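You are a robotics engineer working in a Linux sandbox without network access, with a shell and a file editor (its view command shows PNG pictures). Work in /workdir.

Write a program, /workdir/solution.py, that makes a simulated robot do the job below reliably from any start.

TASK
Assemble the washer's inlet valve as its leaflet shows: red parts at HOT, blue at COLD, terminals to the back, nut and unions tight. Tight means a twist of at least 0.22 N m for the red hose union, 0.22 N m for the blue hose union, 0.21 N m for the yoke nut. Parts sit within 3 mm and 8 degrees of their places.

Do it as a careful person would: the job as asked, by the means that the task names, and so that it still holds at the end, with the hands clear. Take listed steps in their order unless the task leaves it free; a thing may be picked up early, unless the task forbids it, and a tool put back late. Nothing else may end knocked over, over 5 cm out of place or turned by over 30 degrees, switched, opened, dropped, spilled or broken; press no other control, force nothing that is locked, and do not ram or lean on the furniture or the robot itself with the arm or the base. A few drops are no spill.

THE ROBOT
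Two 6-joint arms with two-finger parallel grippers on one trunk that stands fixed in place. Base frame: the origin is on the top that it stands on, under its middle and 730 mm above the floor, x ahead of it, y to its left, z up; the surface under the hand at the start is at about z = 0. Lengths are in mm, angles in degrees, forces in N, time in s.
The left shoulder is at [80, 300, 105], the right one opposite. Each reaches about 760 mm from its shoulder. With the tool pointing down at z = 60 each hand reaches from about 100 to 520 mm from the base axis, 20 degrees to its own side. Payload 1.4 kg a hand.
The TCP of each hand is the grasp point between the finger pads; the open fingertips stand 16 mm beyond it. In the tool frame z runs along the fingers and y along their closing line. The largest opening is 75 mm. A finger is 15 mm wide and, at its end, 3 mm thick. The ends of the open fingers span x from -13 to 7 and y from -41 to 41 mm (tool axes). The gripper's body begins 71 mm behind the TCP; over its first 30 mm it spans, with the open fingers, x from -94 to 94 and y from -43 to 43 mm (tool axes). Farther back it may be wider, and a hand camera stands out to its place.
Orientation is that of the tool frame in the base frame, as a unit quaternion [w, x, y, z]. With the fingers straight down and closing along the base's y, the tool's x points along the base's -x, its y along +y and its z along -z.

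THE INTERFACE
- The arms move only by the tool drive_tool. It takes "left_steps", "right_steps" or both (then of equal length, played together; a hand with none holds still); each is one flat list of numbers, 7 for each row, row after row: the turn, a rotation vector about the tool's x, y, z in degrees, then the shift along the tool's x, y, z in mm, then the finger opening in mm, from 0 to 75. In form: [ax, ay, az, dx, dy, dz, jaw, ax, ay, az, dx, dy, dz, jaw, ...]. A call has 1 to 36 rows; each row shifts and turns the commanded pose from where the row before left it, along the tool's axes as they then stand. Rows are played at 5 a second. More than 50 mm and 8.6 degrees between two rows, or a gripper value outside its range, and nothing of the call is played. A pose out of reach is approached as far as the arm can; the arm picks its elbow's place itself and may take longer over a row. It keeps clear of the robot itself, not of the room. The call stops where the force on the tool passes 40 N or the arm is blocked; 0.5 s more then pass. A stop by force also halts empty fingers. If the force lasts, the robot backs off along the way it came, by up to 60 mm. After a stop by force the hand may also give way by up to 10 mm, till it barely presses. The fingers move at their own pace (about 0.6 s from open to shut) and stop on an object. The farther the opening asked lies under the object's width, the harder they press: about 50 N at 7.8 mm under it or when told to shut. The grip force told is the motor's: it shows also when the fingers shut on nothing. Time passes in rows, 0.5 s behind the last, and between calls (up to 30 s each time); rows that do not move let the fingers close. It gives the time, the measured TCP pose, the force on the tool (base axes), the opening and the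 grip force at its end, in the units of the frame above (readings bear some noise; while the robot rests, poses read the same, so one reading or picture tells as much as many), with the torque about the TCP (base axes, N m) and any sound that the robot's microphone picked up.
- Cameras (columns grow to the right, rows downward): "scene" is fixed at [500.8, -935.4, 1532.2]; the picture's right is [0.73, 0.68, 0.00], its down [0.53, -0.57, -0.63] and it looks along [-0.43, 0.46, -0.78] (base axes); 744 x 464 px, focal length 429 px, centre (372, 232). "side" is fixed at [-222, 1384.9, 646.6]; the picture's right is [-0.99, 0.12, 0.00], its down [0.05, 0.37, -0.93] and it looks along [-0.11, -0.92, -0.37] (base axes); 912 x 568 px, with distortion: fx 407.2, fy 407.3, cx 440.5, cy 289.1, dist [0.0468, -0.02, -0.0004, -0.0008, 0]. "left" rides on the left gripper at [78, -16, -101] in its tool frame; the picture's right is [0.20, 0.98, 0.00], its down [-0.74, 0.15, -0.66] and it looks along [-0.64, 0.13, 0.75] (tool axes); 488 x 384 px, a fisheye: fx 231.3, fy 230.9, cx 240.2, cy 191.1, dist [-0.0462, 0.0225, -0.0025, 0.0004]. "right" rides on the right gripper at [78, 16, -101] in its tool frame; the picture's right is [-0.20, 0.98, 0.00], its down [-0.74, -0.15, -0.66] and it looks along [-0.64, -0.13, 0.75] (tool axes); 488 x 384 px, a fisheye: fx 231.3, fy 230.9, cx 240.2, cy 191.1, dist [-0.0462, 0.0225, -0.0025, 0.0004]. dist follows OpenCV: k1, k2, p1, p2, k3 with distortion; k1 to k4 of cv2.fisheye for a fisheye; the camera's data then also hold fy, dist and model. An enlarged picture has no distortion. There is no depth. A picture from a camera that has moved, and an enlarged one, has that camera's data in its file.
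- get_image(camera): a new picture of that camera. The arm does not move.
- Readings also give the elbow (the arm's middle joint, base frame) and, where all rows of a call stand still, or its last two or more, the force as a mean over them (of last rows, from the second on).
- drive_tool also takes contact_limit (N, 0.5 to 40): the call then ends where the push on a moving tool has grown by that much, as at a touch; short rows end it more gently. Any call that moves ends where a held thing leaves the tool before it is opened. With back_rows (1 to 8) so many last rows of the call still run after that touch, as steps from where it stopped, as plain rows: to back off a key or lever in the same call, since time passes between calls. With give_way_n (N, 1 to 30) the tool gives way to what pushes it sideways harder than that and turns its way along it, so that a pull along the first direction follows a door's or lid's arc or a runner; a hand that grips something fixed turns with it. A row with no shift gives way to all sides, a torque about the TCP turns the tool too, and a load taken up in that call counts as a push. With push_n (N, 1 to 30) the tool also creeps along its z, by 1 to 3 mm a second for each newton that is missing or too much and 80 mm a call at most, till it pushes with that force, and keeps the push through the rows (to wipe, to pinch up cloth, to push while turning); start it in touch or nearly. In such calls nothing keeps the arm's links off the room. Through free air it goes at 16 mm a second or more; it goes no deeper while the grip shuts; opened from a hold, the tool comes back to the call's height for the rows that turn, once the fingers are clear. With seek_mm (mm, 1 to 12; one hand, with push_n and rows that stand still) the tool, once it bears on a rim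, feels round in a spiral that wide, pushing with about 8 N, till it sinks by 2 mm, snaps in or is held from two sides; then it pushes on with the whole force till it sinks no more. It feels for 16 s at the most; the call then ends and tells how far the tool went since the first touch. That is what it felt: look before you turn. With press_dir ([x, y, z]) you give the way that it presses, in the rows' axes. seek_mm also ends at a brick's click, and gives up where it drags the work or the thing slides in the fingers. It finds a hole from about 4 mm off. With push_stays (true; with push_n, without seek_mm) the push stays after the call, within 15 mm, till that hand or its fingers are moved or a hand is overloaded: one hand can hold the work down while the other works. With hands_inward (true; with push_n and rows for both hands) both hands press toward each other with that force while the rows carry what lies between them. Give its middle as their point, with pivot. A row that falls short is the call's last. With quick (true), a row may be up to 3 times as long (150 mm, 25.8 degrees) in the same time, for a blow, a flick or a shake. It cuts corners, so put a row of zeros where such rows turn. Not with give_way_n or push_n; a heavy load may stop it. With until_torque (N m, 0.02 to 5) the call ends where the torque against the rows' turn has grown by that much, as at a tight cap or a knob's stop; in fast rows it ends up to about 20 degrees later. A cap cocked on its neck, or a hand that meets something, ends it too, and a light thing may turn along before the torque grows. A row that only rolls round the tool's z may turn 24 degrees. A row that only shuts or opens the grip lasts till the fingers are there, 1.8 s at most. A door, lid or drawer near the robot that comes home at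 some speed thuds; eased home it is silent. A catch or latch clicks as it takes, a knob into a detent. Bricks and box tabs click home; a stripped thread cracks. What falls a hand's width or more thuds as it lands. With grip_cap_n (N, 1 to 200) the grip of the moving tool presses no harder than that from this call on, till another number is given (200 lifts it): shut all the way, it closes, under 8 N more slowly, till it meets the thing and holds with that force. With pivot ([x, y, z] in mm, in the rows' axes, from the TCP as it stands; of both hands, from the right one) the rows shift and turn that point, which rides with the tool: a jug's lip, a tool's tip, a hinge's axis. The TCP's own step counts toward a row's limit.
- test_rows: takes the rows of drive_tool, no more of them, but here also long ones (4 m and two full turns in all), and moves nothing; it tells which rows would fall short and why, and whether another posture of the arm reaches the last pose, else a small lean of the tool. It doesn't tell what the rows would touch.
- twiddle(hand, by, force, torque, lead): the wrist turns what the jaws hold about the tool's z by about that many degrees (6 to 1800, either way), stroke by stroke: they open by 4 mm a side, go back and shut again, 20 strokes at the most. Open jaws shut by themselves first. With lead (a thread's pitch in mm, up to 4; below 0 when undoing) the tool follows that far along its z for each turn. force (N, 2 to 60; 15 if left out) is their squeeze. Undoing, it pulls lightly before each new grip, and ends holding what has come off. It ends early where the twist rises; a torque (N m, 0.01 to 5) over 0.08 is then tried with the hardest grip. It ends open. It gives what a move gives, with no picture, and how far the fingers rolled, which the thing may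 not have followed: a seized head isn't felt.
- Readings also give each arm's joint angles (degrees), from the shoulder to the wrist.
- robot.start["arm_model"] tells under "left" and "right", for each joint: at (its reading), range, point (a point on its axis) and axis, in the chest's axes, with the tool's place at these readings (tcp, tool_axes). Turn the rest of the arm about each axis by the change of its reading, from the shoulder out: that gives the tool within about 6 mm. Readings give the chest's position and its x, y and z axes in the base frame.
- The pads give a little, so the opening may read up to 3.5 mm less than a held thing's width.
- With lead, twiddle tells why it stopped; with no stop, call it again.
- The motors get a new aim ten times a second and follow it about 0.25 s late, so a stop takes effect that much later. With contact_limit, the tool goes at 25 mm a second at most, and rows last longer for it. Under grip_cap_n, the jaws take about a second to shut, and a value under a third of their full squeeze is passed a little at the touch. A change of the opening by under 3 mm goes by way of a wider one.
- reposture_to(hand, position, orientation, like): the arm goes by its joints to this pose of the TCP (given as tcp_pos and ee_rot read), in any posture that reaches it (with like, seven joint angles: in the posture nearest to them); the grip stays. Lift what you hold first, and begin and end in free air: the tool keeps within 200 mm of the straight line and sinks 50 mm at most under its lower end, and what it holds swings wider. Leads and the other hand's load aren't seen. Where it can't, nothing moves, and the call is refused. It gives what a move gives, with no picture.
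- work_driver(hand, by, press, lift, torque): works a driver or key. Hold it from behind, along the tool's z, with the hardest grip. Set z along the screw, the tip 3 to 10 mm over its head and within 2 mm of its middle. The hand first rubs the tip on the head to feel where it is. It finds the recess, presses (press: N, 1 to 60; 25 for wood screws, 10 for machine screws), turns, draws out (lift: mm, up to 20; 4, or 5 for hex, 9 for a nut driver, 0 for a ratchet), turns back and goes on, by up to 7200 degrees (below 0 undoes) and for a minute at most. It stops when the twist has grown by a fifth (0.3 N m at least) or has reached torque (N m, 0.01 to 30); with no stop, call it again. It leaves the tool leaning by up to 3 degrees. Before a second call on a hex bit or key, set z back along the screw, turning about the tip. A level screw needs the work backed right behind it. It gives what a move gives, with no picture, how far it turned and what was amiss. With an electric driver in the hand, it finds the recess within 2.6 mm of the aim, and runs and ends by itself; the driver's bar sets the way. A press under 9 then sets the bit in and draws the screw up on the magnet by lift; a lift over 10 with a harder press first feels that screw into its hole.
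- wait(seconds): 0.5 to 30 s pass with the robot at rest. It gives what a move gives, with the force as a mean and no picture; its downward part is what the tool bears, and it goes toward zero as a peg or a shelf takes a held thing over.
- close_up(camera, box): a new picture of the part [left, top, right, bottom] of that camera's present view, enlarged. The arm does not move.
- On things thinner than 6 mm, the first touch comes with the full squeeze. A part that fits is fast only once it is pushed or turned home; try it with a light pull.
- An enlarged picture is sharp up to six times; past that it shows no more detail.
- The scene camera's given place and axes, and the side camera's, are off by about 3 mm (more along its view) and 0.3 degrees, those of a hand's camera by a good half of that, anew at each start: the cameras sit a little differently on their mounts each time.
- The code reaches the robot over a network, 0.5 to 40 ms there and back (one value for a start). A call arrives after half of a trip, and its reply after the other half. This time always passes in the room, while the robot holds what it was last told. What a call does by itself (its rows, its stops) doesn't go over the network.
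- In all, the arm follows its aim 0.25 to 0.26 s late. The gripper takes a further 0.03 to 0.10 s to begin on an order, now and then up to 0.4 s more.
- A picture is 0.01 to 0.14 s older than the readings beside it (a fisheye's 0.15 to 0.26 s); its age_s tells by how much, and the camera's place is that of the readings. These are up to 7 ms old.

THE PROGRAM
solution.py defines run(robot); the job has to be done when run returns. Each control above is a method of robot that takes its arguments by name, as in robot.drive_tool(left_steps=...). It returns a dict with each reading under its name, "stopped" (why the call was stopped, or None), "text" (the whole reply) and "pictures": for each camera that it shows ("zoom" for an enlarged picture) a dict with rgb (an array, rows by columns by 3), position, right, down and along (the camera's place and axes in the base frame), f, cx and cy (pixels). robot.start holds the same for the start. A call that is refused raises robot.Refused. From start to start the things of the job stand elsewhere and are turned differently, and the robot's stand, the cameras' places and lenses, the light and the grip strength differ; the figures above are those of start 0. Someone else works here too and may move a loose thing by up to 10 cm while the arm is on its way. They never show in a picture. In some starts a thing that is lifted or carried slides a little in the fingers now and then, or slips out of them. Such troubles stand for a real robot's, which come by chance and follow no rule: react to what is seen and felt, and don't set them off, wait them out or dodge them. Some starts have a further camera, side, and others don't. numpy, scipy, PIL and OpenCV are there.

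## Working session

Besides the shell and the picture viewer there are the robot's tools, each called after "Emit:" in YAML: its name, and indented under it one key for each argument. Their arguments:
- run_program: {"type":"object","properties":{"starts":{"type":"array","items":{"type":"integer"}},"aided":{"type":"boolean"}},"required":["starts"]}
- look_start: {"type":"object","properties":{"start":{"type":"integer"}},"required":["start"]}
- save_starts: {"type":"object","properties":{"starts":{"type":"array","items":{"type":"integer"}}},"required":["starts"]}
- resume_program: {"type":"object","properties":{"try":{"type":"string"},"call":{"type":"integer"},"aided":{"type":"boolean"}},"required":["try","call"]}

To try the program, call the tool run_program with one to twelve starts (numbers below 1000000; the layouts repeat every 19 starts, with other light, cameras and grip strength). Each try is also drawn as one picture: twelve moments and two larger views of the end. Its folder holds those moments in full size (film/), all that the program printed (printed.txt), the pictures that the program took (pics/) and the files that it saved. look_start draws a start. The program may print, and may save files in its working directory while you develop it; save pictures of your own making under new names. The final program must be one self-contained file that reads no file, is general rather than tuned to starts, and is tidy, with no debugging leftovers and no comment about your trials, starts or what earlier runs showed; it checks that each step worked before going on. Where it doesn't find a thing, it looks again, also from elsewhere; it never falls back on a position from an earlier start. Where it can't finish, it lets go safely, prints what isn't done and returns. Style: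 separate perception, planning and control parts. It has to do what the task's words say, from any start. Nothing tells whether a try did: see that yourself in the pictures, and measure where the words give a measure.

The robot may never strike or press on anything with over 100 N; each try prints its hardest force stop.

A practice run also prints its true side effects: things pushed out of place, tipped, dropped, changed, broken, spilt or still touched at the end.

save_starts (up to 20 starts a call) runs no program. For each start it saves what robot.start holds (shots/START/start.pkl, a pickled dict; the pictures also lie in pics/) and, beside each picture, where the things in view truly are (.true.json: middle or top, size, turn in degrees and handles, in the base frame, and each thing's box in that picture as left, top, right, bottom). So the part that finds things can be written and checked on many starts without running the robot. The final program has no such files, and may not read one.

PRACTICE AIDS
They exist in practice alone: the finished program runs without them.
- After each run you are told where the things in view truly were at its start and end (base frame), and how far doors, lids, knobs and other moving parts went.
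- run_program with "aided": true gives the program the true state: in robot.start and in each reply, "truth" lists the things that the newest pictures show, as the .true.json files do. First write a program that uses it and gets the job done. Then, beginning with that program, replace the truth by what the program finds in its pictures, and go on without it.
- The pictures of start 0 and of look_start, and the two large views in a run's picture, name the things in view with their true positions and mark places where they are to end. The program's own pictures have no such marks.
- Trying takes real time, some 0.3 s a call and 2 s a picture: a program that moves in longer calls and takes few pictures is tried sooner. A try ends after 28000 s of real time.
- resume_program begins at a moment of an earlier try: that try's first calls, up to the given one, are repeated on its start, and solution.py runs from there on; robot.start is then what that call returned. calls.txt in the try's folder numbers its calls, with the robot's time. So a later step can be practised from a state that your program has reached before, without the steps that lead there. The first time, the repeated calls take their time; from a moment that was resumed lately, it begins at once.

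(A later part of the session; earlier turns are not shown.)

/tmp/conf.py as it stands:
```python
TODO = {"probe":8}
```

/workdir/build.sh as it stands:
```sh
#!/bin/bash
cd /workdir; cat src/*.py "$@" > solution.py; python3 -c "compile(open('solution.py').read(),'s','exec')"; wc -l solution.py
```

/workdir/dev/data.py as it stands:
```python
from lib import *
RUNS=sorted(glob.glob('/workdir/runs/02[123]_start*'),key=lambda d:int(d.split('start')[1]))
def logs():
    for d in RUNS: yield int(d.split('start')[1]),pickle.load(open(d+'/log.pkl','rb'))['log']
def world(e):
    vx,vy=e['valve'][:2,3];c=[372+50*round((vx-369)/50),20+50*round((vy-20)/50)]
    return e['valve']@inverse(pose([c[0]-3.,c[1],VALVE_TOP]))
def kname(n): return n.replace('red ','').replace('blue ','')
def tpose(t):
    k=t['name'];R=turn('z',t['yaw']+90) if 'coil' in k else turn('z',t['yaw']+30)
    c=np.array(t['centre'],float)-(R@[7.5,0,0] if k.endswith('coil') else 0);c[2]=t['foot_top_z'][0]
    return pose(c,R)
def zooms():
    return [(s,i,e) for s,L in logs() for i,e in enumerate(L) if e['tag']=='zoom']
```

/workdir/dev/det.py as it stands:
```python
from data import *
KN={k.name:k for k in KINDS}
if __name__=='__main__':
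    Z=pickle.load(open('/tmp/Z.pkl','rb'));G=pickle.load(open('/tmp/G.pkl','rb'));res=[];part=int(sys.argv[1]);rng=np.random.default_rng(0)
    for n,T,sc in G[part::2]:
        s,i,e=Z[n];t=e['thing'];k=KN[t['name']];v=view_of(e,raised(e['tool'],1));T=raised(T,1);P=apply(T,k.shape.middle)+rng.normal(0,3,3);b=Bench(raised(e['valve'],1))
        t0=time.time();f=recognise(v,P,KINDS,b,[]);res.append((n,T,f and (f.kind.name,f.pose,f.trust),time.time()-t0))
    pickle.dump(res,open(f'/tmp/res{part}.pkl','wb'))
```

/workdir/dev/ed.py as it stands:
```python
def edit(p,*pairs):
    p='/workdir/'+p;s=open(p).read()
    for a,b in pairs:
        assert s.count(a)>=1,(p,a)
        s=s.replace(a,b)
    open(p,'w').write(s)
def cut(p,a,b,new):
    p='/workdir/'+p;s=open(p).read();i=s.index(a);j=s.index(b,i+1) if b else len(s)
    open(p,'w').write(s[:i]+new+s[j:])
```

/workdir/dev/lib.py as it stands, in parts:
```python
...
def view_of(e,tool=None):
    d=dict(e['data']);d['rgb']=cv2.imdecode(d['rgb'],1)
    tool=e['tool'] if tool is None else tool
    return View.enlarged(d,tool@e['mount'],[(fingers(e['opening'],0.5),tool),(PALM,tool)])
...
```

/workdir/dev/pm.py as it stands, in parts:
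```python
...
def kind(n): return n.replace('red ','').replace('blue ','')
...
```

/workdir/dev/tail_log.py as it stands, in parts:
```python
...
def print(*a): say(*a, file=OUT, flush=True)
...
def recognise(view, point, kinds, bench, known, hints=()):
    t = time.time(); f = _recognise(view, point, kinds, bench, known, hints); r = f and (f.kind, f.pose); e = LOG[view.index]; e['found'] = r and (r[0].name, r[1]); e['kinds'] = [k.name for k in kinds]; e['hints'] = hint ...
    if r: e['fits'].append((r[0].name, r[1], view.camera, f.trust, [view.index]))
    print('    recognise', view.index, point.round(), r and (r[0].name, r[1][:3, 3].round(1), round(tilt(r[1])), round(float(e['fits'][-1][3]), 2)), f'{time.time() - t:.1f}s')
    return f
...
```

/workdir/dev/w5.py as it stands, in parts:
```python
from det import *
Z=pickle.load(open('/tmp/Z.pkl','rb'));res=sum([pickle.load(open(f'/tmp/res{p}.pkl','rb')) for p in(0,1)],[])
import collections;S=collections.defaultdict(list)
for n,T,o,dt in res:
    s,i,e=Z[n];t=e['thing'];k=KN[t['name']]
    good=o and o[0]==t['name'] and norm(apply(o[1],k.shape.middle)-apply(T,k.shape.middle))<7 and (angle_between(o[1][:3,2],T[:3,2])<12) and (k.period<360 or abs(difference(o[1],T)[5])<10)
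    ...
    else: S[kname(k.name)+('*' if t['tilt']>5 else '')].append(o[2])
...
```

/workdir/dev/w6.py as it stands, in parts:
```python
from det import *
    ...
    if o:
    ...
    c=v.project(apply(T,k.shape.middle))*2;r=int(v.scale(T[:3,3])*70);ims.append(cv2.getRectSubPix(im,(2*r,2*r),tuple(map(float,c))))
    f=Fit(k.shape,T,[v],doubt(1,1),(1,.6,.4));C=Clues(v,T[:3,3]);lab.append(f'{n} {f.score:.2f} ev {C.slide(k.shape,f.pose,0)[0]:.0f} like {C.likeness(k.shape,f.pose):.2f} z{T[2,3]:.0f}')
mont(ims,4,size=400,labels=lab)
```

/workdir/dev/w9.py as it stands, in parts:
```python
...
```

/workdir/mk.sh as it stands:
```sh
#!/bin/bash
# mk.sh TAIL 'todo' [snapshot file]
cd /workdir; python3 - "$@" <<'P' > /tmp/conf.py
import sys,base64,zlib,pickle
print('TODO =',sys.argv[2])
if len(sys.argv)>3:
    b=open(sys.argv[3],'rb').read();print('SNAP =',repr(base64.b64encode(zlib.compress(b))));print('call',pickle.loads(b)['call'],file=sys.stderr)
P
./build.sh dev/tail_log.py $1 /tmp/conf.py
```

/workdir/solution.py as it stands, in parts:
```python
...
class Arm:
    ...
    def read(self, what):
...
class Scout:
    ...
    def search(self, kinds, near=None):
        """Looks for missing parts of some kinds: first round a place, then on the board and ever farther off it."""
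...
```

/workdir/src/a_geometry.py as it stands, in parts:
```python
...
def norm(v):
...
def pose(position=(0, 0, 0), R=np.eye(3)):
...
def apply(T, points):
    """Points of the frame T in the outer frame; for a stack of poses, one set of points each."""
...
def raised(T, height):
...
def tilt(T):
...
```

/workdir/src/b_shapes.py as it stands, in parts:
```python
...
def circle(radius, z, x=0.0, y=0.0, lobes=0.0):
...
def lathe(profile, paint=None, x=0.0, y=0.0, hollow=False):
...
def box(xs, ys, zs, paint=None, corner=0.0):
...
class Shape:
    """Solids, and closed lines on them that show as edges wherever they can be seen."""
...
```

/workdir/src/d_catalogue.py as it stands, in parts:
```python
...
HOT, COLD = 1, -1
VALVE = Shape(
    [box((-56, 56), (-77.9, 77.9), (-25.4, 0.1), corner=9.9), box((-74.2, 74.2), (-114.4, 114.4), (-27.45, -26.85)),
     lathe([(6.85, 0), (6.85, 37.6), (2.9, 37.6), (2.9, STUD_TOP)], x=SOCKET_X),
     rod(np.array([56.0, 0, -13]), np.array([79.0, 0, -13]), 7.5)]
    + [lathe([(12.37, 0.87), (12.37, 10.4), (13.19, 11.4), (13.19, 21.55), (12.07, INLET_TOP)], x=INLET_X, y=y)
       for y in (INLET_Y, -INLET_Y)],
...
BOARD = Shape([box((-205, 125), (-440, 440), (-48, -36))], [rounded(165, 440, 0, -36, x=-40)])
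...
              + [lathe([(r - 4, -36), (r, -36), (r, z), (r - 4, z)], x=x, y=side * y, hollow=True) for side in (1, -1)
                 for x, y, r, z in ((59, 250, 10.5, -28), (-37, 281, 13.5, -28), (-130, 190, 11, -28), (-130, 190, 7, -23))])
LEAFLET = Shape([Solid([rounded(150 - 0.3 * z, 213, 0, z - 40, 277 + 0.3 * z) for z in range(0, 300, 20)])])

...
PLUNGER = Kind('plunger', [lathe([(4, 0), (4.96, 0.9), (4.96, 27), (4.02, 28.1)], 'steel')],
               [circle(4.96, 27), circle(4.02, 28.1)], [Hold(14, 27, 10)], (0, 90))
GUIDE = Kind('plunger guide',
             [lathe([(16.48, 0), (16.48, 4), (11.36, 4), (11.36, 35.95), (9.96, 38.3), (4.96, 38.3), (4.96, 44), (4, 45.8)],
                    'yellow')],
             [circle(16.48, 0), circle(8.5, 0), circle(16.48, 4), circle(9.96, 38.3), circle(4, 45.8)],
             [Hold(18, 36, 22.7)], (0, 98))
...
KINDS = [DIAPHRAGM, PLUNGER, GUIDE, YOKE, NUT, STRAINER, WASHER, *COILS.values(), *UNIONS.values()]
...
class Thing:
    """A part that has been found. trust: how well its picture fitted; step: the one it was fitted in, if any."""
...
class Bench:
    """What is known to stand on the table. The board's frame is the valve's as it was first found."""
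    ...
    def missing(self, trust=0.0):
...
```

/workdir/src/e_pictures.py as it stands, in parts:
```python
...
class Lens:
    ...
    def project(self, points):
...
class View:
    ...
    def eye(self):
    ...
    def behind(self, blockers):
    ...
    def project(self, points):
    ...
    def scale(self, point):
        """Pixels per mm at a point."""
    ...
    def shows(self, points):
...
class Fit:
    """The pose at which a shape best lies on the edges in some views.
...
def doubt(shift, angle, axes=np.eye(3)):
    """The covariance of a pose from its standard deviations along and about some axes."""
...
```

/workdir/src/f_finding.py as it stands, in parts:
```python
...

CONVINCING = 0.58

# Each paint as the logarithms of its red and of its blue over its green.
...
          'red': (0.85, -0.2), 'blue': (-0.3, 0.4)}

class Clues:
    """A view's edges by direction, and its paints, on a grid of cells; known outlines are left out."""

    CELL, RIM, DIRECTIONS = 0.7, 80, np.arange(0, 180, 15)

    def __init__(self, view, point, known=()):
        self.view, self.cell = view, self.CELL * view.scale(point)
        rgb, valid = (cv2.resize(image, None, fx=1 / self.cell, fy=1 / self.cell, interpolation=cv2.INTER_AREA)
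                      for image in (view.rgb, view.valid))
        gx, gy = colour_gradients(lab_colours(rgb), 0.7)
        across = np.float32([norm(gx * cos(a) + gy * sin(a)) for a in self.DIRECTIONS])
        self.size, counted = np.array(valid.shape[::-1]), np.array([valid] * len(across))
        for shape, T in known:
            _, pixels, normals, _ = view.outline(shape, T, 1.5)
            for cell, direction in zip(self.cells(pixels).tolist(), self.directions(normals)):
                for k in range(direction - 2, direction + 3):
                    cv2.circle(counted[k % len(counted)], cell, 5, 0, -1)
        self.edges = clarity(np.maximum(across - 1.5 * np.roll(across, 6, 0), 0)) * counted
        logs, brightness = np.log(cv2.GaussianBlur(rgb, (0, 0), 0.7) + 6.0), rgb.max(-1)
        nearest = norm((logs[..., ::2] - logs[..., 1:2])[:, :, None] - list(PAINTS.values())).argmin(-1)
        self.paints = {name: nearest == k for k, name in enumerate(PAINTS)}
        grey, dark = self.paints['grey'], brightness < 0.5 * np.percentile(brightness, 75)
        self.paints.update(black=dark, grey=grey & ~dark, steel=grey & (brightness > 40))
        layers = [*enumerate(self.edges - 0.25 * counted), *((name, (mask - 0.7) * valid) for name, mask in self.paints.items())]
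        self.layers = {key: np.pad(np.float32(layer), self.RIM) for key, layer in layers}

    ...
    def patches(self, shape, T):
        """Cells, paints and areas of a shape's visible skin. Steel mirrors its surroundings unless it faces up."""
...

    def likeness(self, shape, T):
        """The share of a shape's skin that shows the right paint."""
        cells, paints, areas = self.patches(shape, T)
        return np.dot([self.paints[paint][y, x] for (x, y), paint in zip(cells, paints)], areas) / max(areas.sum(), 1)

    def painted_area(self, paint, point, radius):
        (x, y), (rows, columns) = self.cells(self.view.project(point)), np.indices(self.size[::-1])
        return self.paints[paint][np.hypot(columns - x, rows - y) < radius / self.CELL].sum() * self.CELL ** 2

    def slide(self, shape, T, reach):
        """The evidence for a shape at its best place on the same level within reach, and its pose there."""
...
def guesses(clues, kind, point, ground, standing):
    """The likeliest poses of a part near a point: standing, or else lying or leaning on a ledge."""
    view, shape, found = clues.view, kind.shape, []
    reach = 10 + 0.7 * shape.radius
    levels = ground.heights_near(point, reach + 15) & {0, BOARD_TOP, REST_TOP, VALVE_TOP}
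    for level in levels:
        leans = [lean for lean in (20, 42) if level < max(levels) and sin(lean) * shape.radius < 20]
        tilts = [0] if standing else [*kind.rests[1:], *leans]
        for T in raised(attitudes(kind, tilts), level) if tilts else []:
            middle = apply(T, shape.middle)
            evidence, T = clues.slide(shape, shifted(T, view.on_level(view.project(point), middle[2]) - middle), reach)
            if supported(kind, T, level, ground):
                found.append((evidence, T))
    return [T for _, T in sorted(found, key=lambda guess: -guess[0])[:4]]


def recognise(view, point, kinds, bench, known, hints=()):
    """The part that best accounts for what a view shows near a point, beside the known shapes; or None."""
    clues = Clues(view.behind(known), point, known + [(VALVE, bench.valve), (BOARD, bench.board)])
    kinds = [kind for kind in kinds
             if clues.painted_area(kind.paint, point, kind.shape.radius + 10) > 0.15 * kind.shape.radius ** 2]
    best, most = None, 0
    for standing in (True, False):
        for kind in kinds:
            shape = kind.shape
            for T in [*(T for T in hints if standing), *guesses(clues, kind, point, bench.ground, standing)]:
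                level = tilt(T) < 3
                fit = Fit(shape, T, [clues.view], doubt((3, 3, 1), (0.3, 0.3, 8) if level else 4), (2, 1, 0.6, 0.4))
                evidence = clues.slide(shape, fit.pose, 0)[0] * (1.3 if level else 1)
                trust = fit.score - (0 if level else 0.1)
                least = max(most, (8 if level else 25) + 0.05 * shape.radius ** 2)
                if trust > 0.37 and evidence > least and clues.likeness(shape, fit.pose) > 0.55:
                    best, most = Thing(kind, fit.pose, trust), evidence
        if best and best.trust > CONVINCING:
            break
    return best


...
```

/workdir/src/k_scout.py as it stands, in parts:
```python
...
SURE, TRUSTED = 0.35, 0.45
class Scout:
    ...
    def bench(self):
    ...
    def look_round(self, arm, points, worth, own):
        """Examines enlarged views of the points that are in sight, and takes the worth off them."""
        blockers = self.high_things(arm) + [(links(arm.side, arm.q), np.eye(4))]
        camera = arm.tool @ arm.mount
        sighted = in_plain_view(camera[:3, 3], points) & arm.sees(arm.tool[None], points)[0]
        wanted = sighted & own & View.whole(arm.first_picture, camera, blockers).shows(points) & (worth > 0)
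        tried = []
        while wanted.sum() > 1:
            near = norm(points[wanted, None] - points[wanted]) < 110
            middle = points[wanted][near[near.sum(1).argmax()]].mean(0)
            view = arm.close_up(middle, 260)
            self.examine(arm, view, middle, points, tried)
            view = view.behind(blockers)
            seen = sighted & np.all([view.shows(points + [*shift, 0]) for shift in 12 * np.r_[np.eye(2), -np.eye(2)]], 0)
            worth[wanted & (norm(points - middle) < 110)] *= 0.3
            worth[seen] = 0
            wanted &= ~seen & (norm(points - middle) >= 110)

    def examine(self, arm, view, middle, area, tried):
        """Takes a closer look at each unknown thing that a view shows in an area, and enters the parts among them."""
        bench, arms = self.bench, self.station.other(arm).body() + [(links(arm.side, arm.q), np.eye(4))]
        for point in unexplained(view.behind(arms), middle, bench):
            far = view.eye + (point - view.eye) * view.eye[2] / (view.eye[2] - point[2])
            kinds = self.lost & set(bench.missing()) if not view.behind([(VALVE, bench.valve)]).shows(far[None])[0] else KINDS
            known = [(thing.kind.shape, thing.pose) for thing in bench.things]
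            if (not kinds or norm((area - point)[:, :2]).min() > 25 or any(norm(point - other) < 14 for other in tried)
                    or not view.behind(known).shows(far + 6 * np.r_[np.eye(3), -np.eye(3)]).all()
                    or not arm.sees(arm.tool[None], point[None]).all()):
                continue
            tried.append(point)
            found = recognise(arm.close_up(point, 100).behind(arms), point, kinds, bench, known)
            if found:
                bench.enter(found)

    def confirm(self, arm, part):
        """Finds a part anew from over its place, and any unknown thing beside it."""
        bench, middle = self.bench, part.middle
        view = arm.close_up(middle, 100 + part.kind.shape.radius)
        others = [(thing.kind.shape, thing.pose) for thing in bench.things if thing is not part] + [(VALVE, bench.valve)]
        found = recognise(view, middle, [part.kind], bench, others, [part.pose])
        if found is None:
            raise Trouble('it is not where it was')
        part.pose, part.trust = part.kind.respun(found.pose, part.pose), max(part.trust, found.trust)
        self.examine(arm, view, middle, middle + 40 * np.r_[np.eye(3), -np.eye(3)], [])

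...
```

View /tmp/m.png

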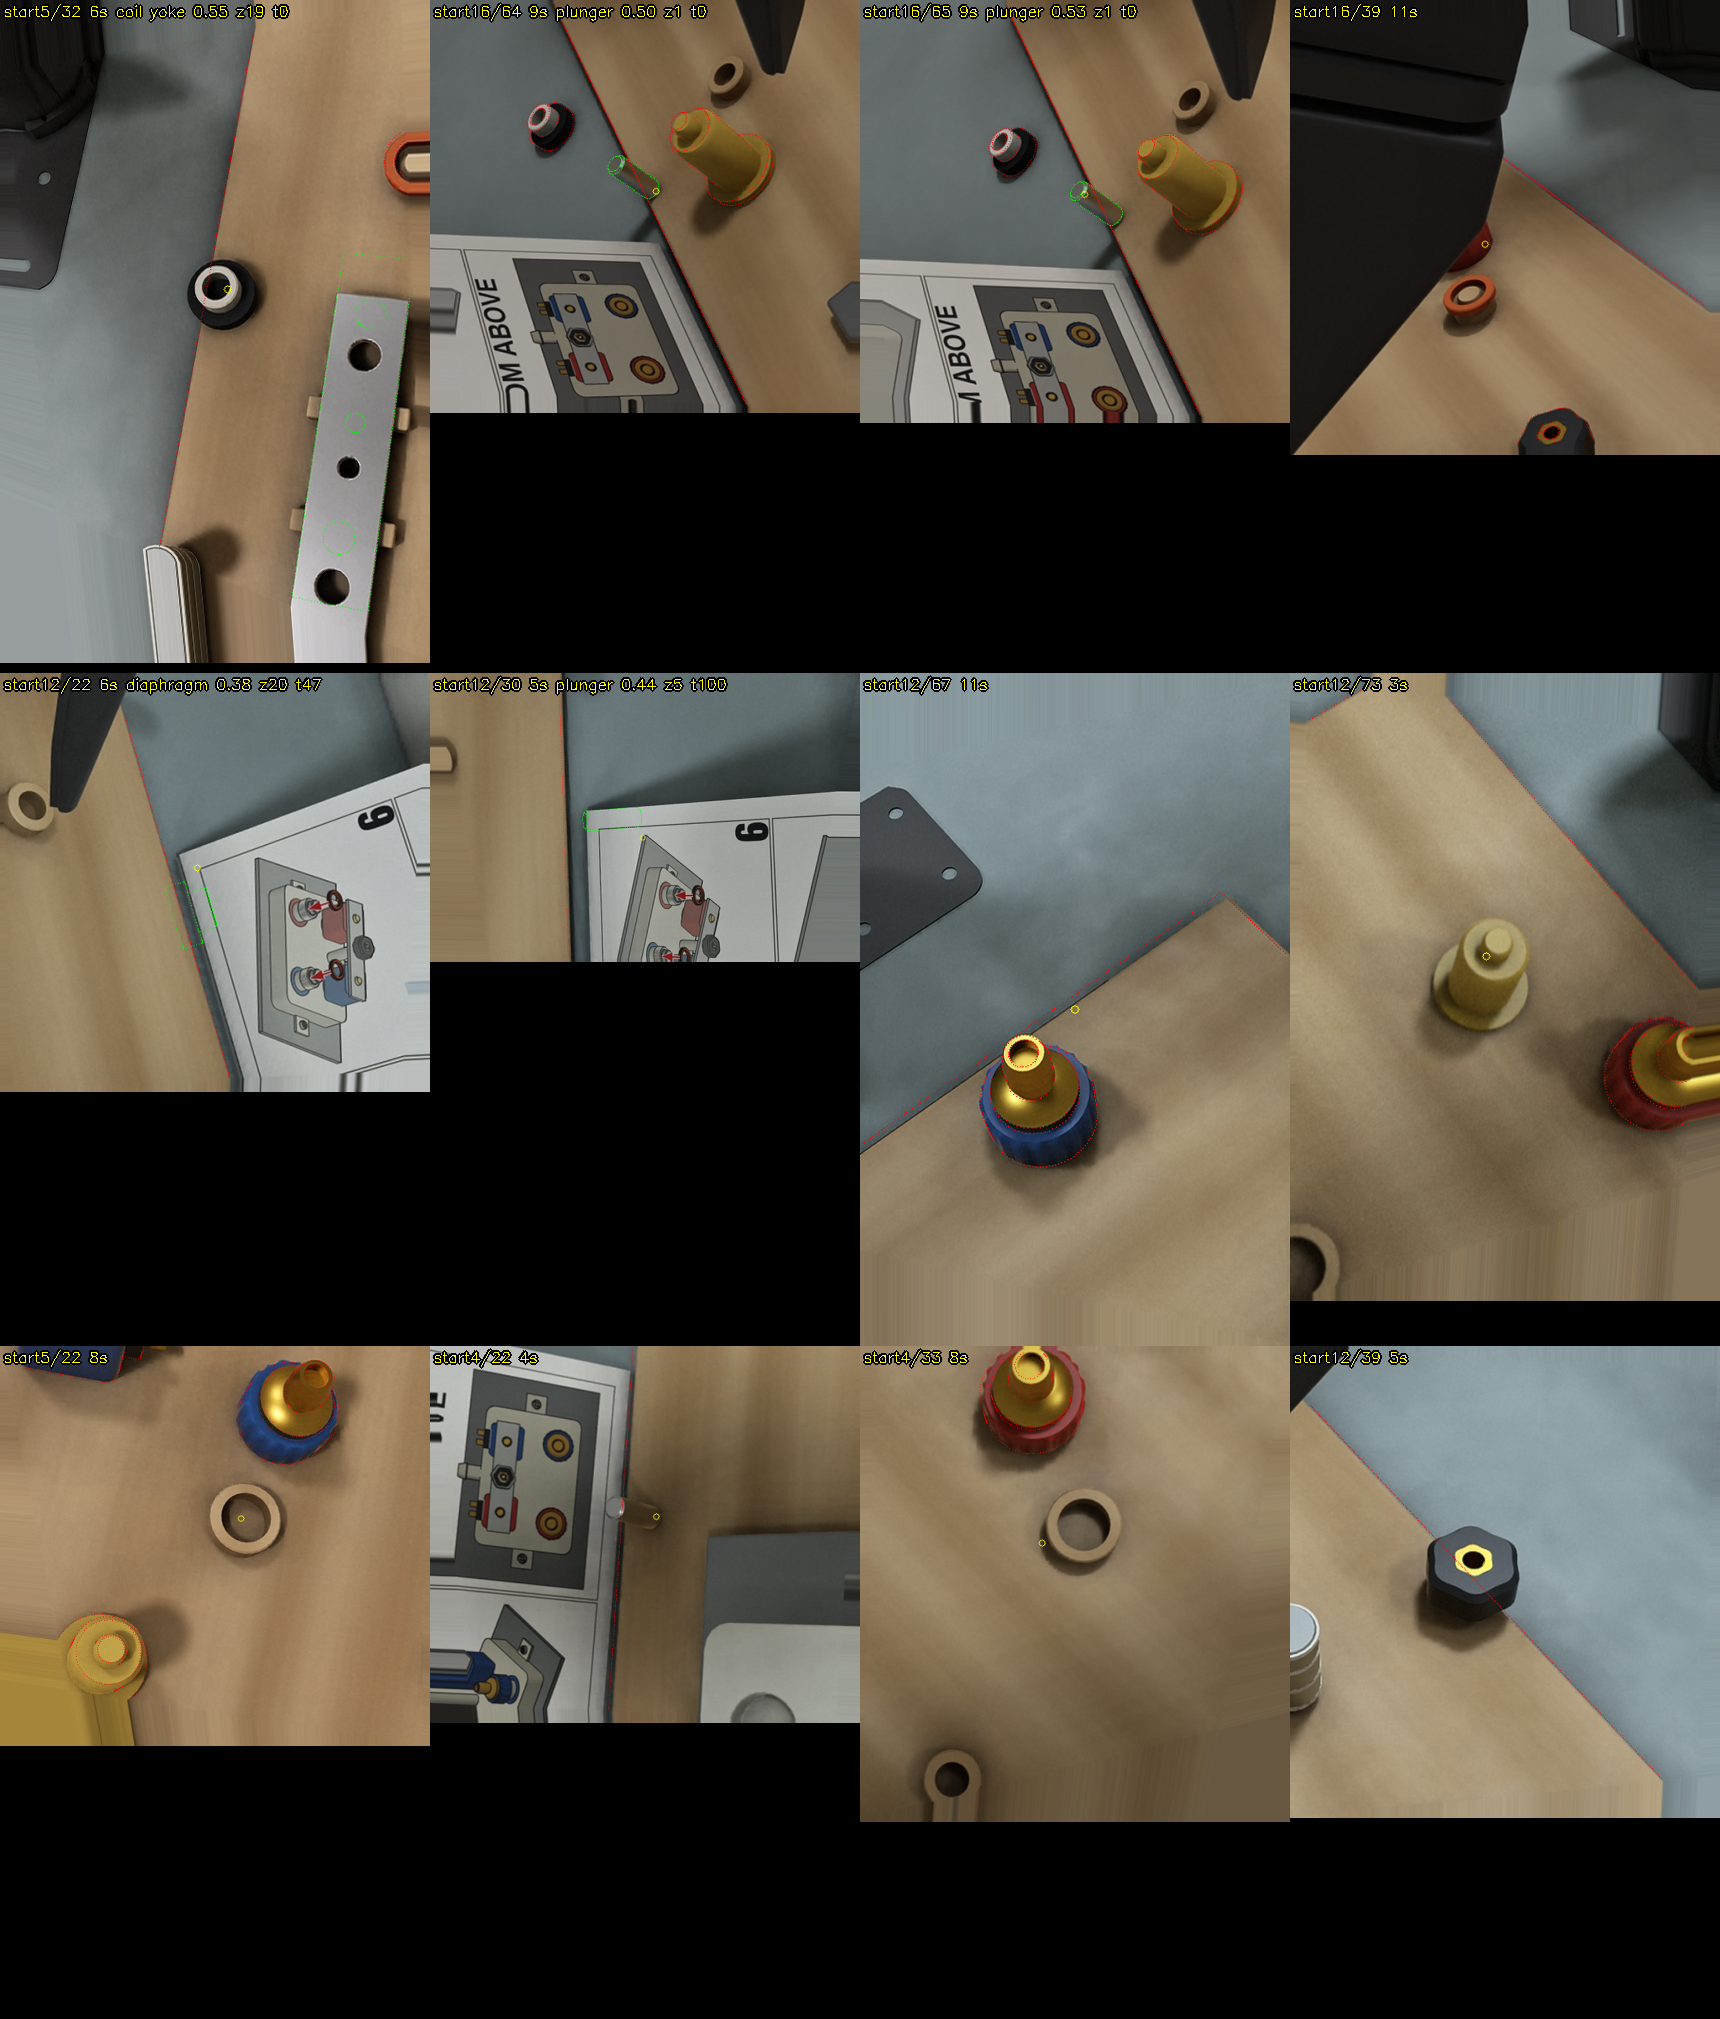

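```bash
cd /workdir/dev; export OMP_NUM_THREADS=1 OPENBLAS_NUM_THREADS=1; python3 - <<'E'
from ed import *
edit('src/f_finding.py',
("""PAINTS = {'wood': (0.24, -0.33), 'grey': (0.03, -0.03), 'yellow': (0.23, -0.67), 'orange': (0.62, -0.54),
          'red': (0.85, -0.2), 'blue': (-0.3, 0.4)}""","""PAINTS = {'wood': (0.24, -0.33), 'grey': (0.03, -0.03), 'yellow': (0.17, -0.63), 'orange': (0.62, -0.54),
          'red': (0.85, -0.2), 'blue': (-0.3, 0.4)}"""),
("CELL, RIM, DIRECTIONS = 0.7, 80,","CELL, RIM, DIRECTIONS = 0.7, 95,"),
("reach = 10 + 0.7 * shape.radius\n","reach = 8 + 0.9 * shape.radius\n"),
("""                if trust > 0.37 and evidence > least and clues.likeness(shape, fit.pose) > 0.55:""",
"""                if trust > 0.37 and evidence > least and clues.likeness(shape, fit.pose) > 0.55 and at_point(kind, fit.pose):"""),
("""    best, most = None, 0
    for standing""","""
    def at_point(kind, T):
        return norm(view.project(apply(T, kind.cloud)) - view.project(point)).min() < leeway * view.scale(point)

    best, most = None, 0
    for standing"""),
("def recognise(view, point, kinds, bench, known, hints=()):","def recognise(view, point, kinds, bench, known, hints=(), leeway=10):"),
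("CONVINCING = 0.58","CONVINCING = 0.54"),
("brightness < 0.5 * np.percentile(brightness, 75)","brightness < 0.6 * np.percentile(brightness, 75)"),
("grey=grey & ~dark,","grey=grey & (brightness > 0.4 * np.percentile(brightness, 75)),"))
cut('src/d_catalogue.py',"RESTS = Shape","LEAFLET =",'''RINGS = [(x, side * y, r, z) for side in (HOT, COLD)
         for x, y, r, z in ((59, 250, 10.5, -28), (-37, 281, 13.5, -28), (-130, 190, 11, -28), (-130, 190, 7, -23))]
RESTS = Shape([box((-159, -121), (y - 3.5, y + 3.5), (-36, -28)) for y in (55, 96)]
              + [lathe([(r - 4, -36), (r, -36), (r, z), (r - 4, z)], x=x, y=y, hollow=True) for x, y, r, z in RINGS],
              [circle(radius, z, x, y) for x, y, r, z in RINGS for radius in (r, r - 4)])
''')
edit('src/k_scout.py',
("self.examine(arm, view, middle, points, tried)","self.examine(arm, view, middle, points, self.bench.missing(TRUSTED), tried)"),
("def examine(self, arm, view, middle, area, tried):","def examine(self, arm, view, middle, area, sought, tried):"),
("kinds = self.lost & set(bench.missing()) if not view.behind([(VALVE, bench.valve)]).shows(far[None])[0] else KINDS",
 "on_valve = not view.behind([(VALVE, bench.valve)]).shows(far[None])[0]\n            kinds = [kind for kind in sought if not on_valve or kind in self.lost and kind in bench.missing()]"),
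("middle + 40 * np.r_[np.eye(3), -np.eye(3)], [])","middle + 40 * np.r_[np.eye(3), -np.eye(3)], KINDS, [])"),
("bench, others, [part.pose])","bench, others, [part.pose], leeway=40)"))
edit('dev/tail_log.py',("known, hints=()):","known, hints=(), leeway=10):"),("known, hints); r","known, hints, leeway); r"))
E
rm -f /tmp/m.png; python3 w9.py 025_start5/32 025_start12/{73,39,43}  025_start4/22;  (python3 det.py 0 & python3 det.py 1; wait); python3 w5.py
```

```text
28 1 strainer 0 ('strainer', 0.54, 0, 12)
103 6 strainer 0 ('strainer', 0.37, 0, 11)
117 7 strainer 0 ('strainer', 0.46, 0, 12)
219 13 hose washer 0 ('hose washer', 0.69, 1, 8)
68 4 plunger 0 None
70 4 strainer 0 ('strainer', 0.57, 0, 11)
142 8 yoke nut 90 ('diaphragm', 0.38, 116, 16)
152 9 red coil 18 ('red coil', 0.39, 1, 15)
183 11 diaphragm 123 ('diaphragm', 0.79, 172, 6)
206 12 hose washer 0 ('hose washer', 0.76, 0, 8)
283 17 plunger 0 None
coil           31 [0.68 0.74 0.81]
coil yoke      19 [0.61 0.68 0.83]
coil*          6 [0.56 0.58 0.62]
diaphragm      28 [0.8  0.84 0.89]
diaphragm*     5 [0.57 0.6  0.69]
hose union     32 [0.5  0.59 0.69]
hose union*    5 [0.48 0.5  0.57]
hose washer    35 [0.6  0.65 0.77]
plunger        35 [0.42 0.5  0.65]
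plunger guide  33 [0.58 0.62 0.69]
plunger guide* 3 [0.66 0.66 0.67]
strainer       30 [0.44 0.51 0.62]
strainer*      1 [0.41 0.41 0.41]
yoke nut       14 [0.74 0.74 0.77]
yoke nut*      1 [0.64 0.64 0.64]
289 [ 1.56  3.4  11.16]
```

View /tmp/m.png

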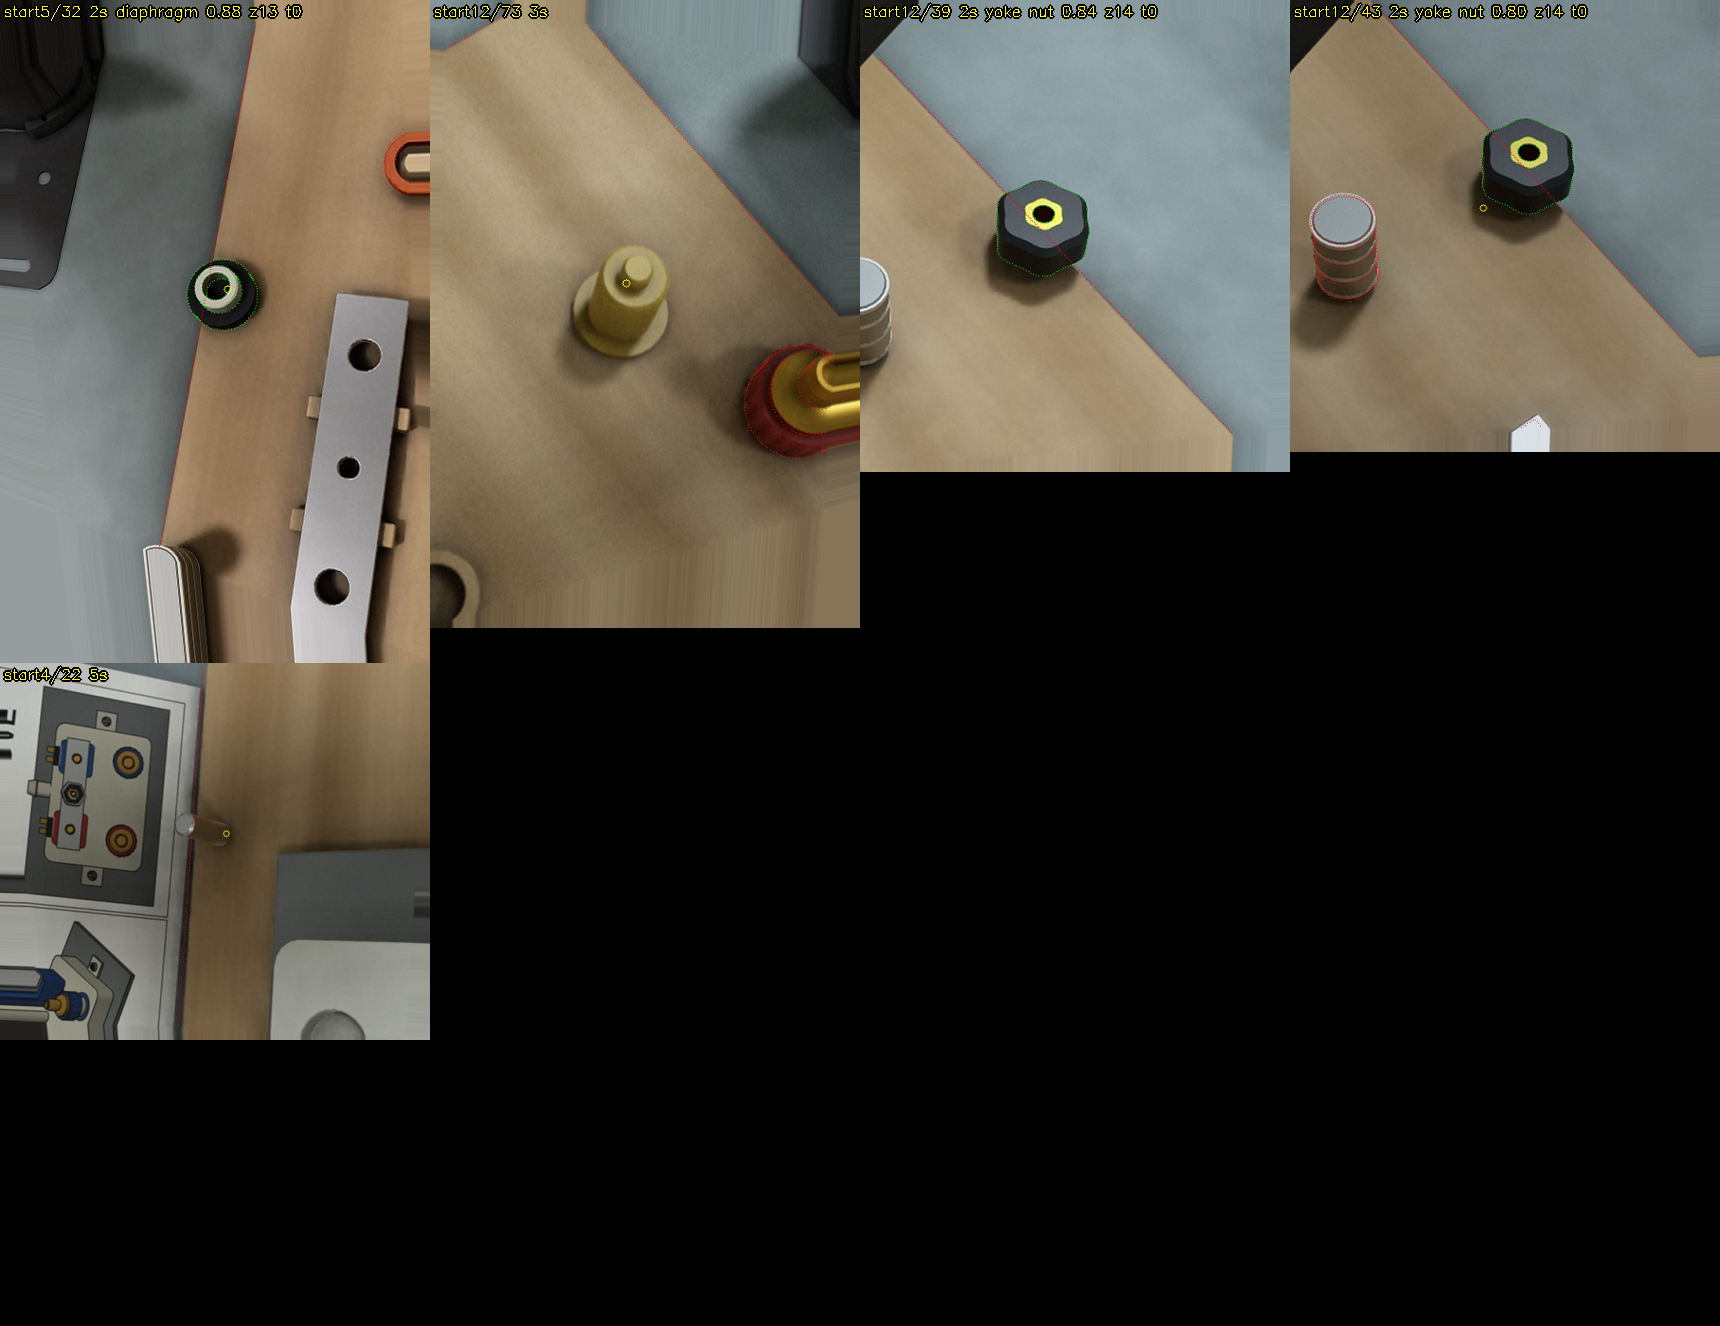

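```bash
cd /workdir/dev; export OMP_NUM_THREADS=1 OPENBLAS_NUM_THREADS=1; cat > w10.py <<'E'
from det import *
def dbg(v,P,k,b,known=[]):
    c=Clues(v.behind(known),P,known+[(VALVE,b.valve),(BOARD,b.board)]);print(k.name,'area',c.painted_area(k.paint,P,k.shape.radius+10),.15*k.shape.radius**2,'least',.05*k.shape.radius**2)
    for st in(True,False):
        for T in guesses(c,k,P,b.ground,st):
            f=Fit(k.shape,T,[c.view],doubt((3,3,1),(.3,.3,8) if st else 4),(2,1,.6,.4));print('  ',round(tilt(T)),round(tilt(f.pose)),f.pose[:3,3],f'sc {f.score:.2f} ev {c.slide(k.shape,f.pose,0)[0]:.0f} like {c.likeness(k.shape,f.pose):.2f}')
    return c
for run,i,k in(('025_start12',73,GUIDE),('025_start4',22,PLUNGER)):
    e=pickle.load(open(f'/workdir/runs/{run}/log.pkl','rb'))['log'][i];v=view_of(e,raised(e['tool'],1));P=e['args'][0];dbg(v,P,k,Bench(raised(e['valve'],1)))
    x,y=v.project(P).astype(int)
    for d in(0,40,150):l=np.log(v.rgb[y+d-3:y+d+3,x-3:x+3].mean((0,1))+6);print(np.exp(l),l[::2]-l[1])
Z=pickle.load(open('/tmp/Z.pkl','rb'));G={g[0]:g for g in pickle.load(open('/tmp/G.pkl','rb'))}
for n in(142,152,283,183):
    s,i,e=Z[n];k=KN[e['thing']['name']];T=raised(G[n][1],1);print('true',T[:3,3],tilt(T),G[n][2]);dbg(view_of(e,raised(e['tool'],1)),apply(T,k.shape.middle),k,Bench(raised(e['valve'],1)))
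E
python3 w10.py
```

```text
plunger guide area 582.1199999999999 119.60400741599997 least 39.868002472
   0 0 [ 220.86 -297.31   14.31] sc 0.70 ev 164 like 0.48
   98 92 [ 235.99 -306.45   28.7 ] sc 0.23 ev 26 like 0.44
   98 99 [ 206.32 -303.39   29.11] sc 0.18 ev 13 like 0.53
   98 97 [ 231.49 -289.14   29.34] sc 0.20 ev 8 like 0.48
   98 99 [ 213.52 -284.94   28.79] sc 0.13 ev 2 like 0.49
[83.56 65.36 22.56] [ 0.25 -1.06]
[160.22 142.56 102.81] [ 0.12 -0.33]
[183.08 167.44 135.19] [ 0.09 -0.21]
plunger area 274.89 32.04657045037497 least 10.682190150124992
   0 0 [ 513.11 -235.2    12.01] sc 0.52 ev 14 like 1.00
   90 92 [ 536.82 -245.31   17.29] sc 0.41 ev 25 like 1.00
   90 95 [ 537.45 -267.94    5.06] sc 0.49 ev 18 like 1.00
   42 45 [ 541.37 -227.61    2.82] sc 0.39 ev 15 like 1.00
   90 91 [ 535.13 -273.     17.08] sc 0.38 ev 23 like 1.00
[61.11 47.72 30.56] [ 0.25 -0.45]
[91.89 75.19 52.33] [ 0.2  -0.36]
[139.81 117.08  85.11] [ 0.18 -0.32]
true [ 213.77 -171.29   13.15] 90.61398417962313 0.5538994500195462
yoke nut area 795.2699999999999 37.85737087734375 least 12.619123625781251
   0 0 [ 205.13 -172.69   -0.22] sc 0.17 ev 31 like 0.91
   0 0 [ 206.62 -171.95    0.09] sc 0.12 ev 20 like 0.90
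   0 0 [ 207.63 -171.24    0.09] sc 0.18 ev 26 like 0.92
   0 0 [ 205.88 -172.62    0.43] sc 0.16 ev 29 like 0.89
   90 91 [ 213.66 -171.29   12.7 ] sc 0.45 ev 70 like 0.96
   55 55 [ 197.24 -174.64    7.81] sc 0.23 ev 62 like 0.90
   55 60 [ 197.27 -172.3     7.44] sc 0.29 ev 63 like 0.95
   42 46 [ 199.08 -174.69    5.35] sc 0.21 ev 63 like 0.90
true [201.35  42.28   8.2 ] 18.13851416383706 0.5916440530005598
red coil area 1308.7899999999997 181.7758571403286 least 60.59195238010954
   0 1 [193.01  40.44  -4.12] sc 0.38 ev 273 like 0.68
   0 1 [192.69  39.86  -5.14] sc 0.38 ev 235 like 0.68
   0 1 [192.65  39.67  -5.08] sc 0.41 ev 244 like 0.71
   0 0 [192.17  40.8   -3.23] sc 0.38 ev 245 like 0.66
   20 18 [201.12  42.32   8.88] sc 0.67 ev 318 like 0.75
   20 18 [201.22  42.33   8.42] sc 0.57 ev 268 like 0.70
   20 12 [195.01  36.55   4.74] sc 0.39 ev 286 like 0.70
   20 18 [201.13  42.31   8.62] sc 0.67 ev 318 like 0.75
true [515.49 125.29  14.03] 1.9256346645320725 0.2837043297845656
plunger area 795.2699999999999 32.04657045037497 least 10.682190150124992
   0 0 [518.31 129.19  11.34] sc 0.42 ev 7 like 1.00
   0 0 [526.08 139.88   0.64] sc 0.37 ev 9 like 1.00
   90 89 [533.6  107.21  16.82] sc 0.23 ev 17 like 1.00
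   90 90 [531.25 135.5   16.98] sc 0.31 ev 15 like 1.00
   42 45 [542.04 111.52  14.8 ] sc 0.23 ev 8 like 1.00
   42 45 [543.29 119.49   2.69] sc 0.27 ev 13 like 1.00
true [549.54 362.36  17.71] 128.62446061834157 0.9121620335243658
diaphragm area 891.3099999999998 33.132916896093754 least 11.044305632031254
   0 0 [558.34 364.5    1.55] sc 0.22 ev 32 like 0.59
   122 130 [551.82 364.62  14.67] sc 0.50 ev 67 like 1.00
   122 131 [552.87 360.76  14.75] sc 0.81 ev 68 like 1.00
   122 122 [550.82 363.05  14.7 ] sc 0.96 ev 69 like 1.00
   122 121 [550.84 362.83  14.64] sc 0.97 ev 69 like 1.00
```

```bash
cd /workdir/dev; export OMP_NUM_THREADS=1 OPENBLAS_NUM_THREADS=1; python3 - <<'E'
from ed import *
cut('src/f_finding.py',"                evidence = clues.slide(shape, fit.pose, 0)","        if best and best.trust",'''                evidence, trust = clues.slide(shape, fit.pose, 0)[0], fit.score - (0 if level else 0.12)
                if (fit.score > 0.4 and evidence > (2 if level else 25) + 0.05 * shape.radius ** 2 and evidence * trust > most
                        and clues.likeness(kind, fit.pose) > np.clip(1 - fit.score, 0.35, 0.55) and at_point(kind, fit.pose)):
                    best, most = Thing(kind, fit.pose, trust), evidence * trust
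''')
cut('src/f_finding.py',"    def likeness","    def painted_area",'''    def likeness(self, kind, T):
        """The share of a part's main paint that shows where it should."""
        cells, paints, areas = self.patches(kind.shape, T)
        areas = areas * (paints == kind.paint)
        return self.paints[kind.paint][cells[:, 1], cells[:, 0]] @ areas / max(areas.sum(), 1)

''')
edit('src/f_finding.py',("'yellow': (0.17, -0.63)","'yellow': (0.2, -0.66)"))
E
sed -i 's/c.likeness(k.shape,f.pose)/c.likeness(k,f.pose)/' w10.py; sed -i 's/C.likeness(k.shape,f.pose)/C.likeness(k,f.pose)/' w6.py; (python3 det.py 0 & python3 det.py 1; wait); python3 w5.py; python3 -c "
from lib import *
print([(k.name,k.paint) for k in KINDS])"
```

```text
83 5 strainer 0 ('strainer', 0.6, 0, 9)
103 6 strainer 0 ('strainer', 0.54, 12, 9)
68 4 plunger 0 None
283 17 plunger 0 None
coil           31 [0.68 0.74 0.81]
coil yoke      19 [0.61 0.68 0.83]
coil*          7 [0.54 0.55 0.6 ]
diaphragm      28 [0.82 0.84 0.89]
diaphragm*     6 [0.55 0.59 0.68]
hose union     32 [0.5  0.59 0.69]
hose union*    5 [0.46 0.49 0.57]
hose washer    37 [0.6  0.65 0.78]
plunger        35 [0.42 0.5  0.65]
plunger guide  33 [0.58 0.62 0.7 ]
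plunger guide* 3 [0.64 0.64 0.65]
strainer       32 [0.44 0.5  0.61]
strainer*      1 [0.39 0.39 0.39]
yoke nut       14 [0.74 0.74 0.78]
yoke nut*      2 [0.33 0.35 0.47]
289 [1.39 3.04 9.27]
[('diaphragm', np.str_('black')), ('plunger', np.str_('steel')), ('plunger guide', np.str_('yellow')), ('coil yoke', np.str_('steel')), ('yoke nut', np.str_('black')), ('strainer', np.str_('steel')), ('hose washer', np.str_('orange')), ('red coil', np.str_('red')), ('blue coil', np.str_('blue')), ('red hose union', np.str_('red')), ('blue hose union', np.str_('blue'))]
```

```bash
cd /workdir; ./mk.sh dev/x6.py '{"probe":8}'; python3 -m py_compile solution.py && echo ok; cat > dev/lint.py <<'E'
import ast,sys,builtins,re
src=open(sys.argv[1] if len(sys.argv)>1 else '/workdir/solution.py').read();t=ast.parse(src)
names={n.id for n in ast.walk(t) if isinstance(n,ast.Name) and isinstance(n.ctx,ast.Store)}|{n.name for n in ast.walk(t) if isinstance(n,(ast.FunctionDef,ast.ClassDef,ast.ExceptHandler))}|{a.arg for a in ast.walk(t) if isinstance(a,ast.arg)}|{(a.asname or a.name) for n in ast.walk(t) if isinstance(n,(ast.Import,ast.ImportFrom)) for a in n.names}|set(dir(builtins))
print('undefined',{n.id for n in ast.walk(t) if isinstance(n,ast.Name)}-names)
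used={n.id for n in ast.walk(t) if isinstance(n,ast.Name) and isinstance(n.ctx,ast.Load)}|{n.attr for n in ast.walk(t) if isinstance(n,ast.Attribute) and isinstance(n.ctx,ast.Load)}
print('unused',[n for n in {n.name for n in ast.walk(t) if isinstance(n,(ast.FunctionDef,ast.ClassDef))}|{n.id for n in ast.walk(t) if isinstance(n,ast.Name) and isinstance(n.ctx,ast.Store)}|{n.attr for n in ast.walk(t) if isinstance(n,ast.Attribute) and isinstance(n.ctx,ast.Store)} if n not in used and not n.startswith('__')])
for f in ast.walk(t):
    if isinstance(f,ast.FunctionDef):
        u={n.id for n in ast.walk(f) if isinstance(n,ast.Name) and isinstance(n.ctx,ast.Load)}
        x=[a.arg for a in f.args.args if a.arg not in u and a.arg!='self']+[n.id for n in ast.walk(f) if isinstance(n,ast.Name) and isinstance(n.ctx,ast.Store) and n.id not in u and n.id!='_']
        if x and not f.name.startswith('_'): print('  unused in',f.name,x)
own={n.name for n in ast.walk(t) if isinstance(n,ast.FunctionDef)}|{n.attr for n in ast.walk(t) if isinstance(n,ast.Attribute) and isinstance(n.ctx,ast.Store)}|names
print('attrs',sorted({n.attr for n in ast.walk(t) if isinstance(n,ast.Attribute) and n.attr not in own and re.search(r'(self|arm|bench|station|scout|hands|part|step|kind|view|transfer)$',ast.unparse(n.value))}))
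E
python3 dev/lint.py
```

```text
2088 solution.py
ok
undefined set()
unused ['_', 'CALLS']
  unused in blobs ['count']
attrs []
```

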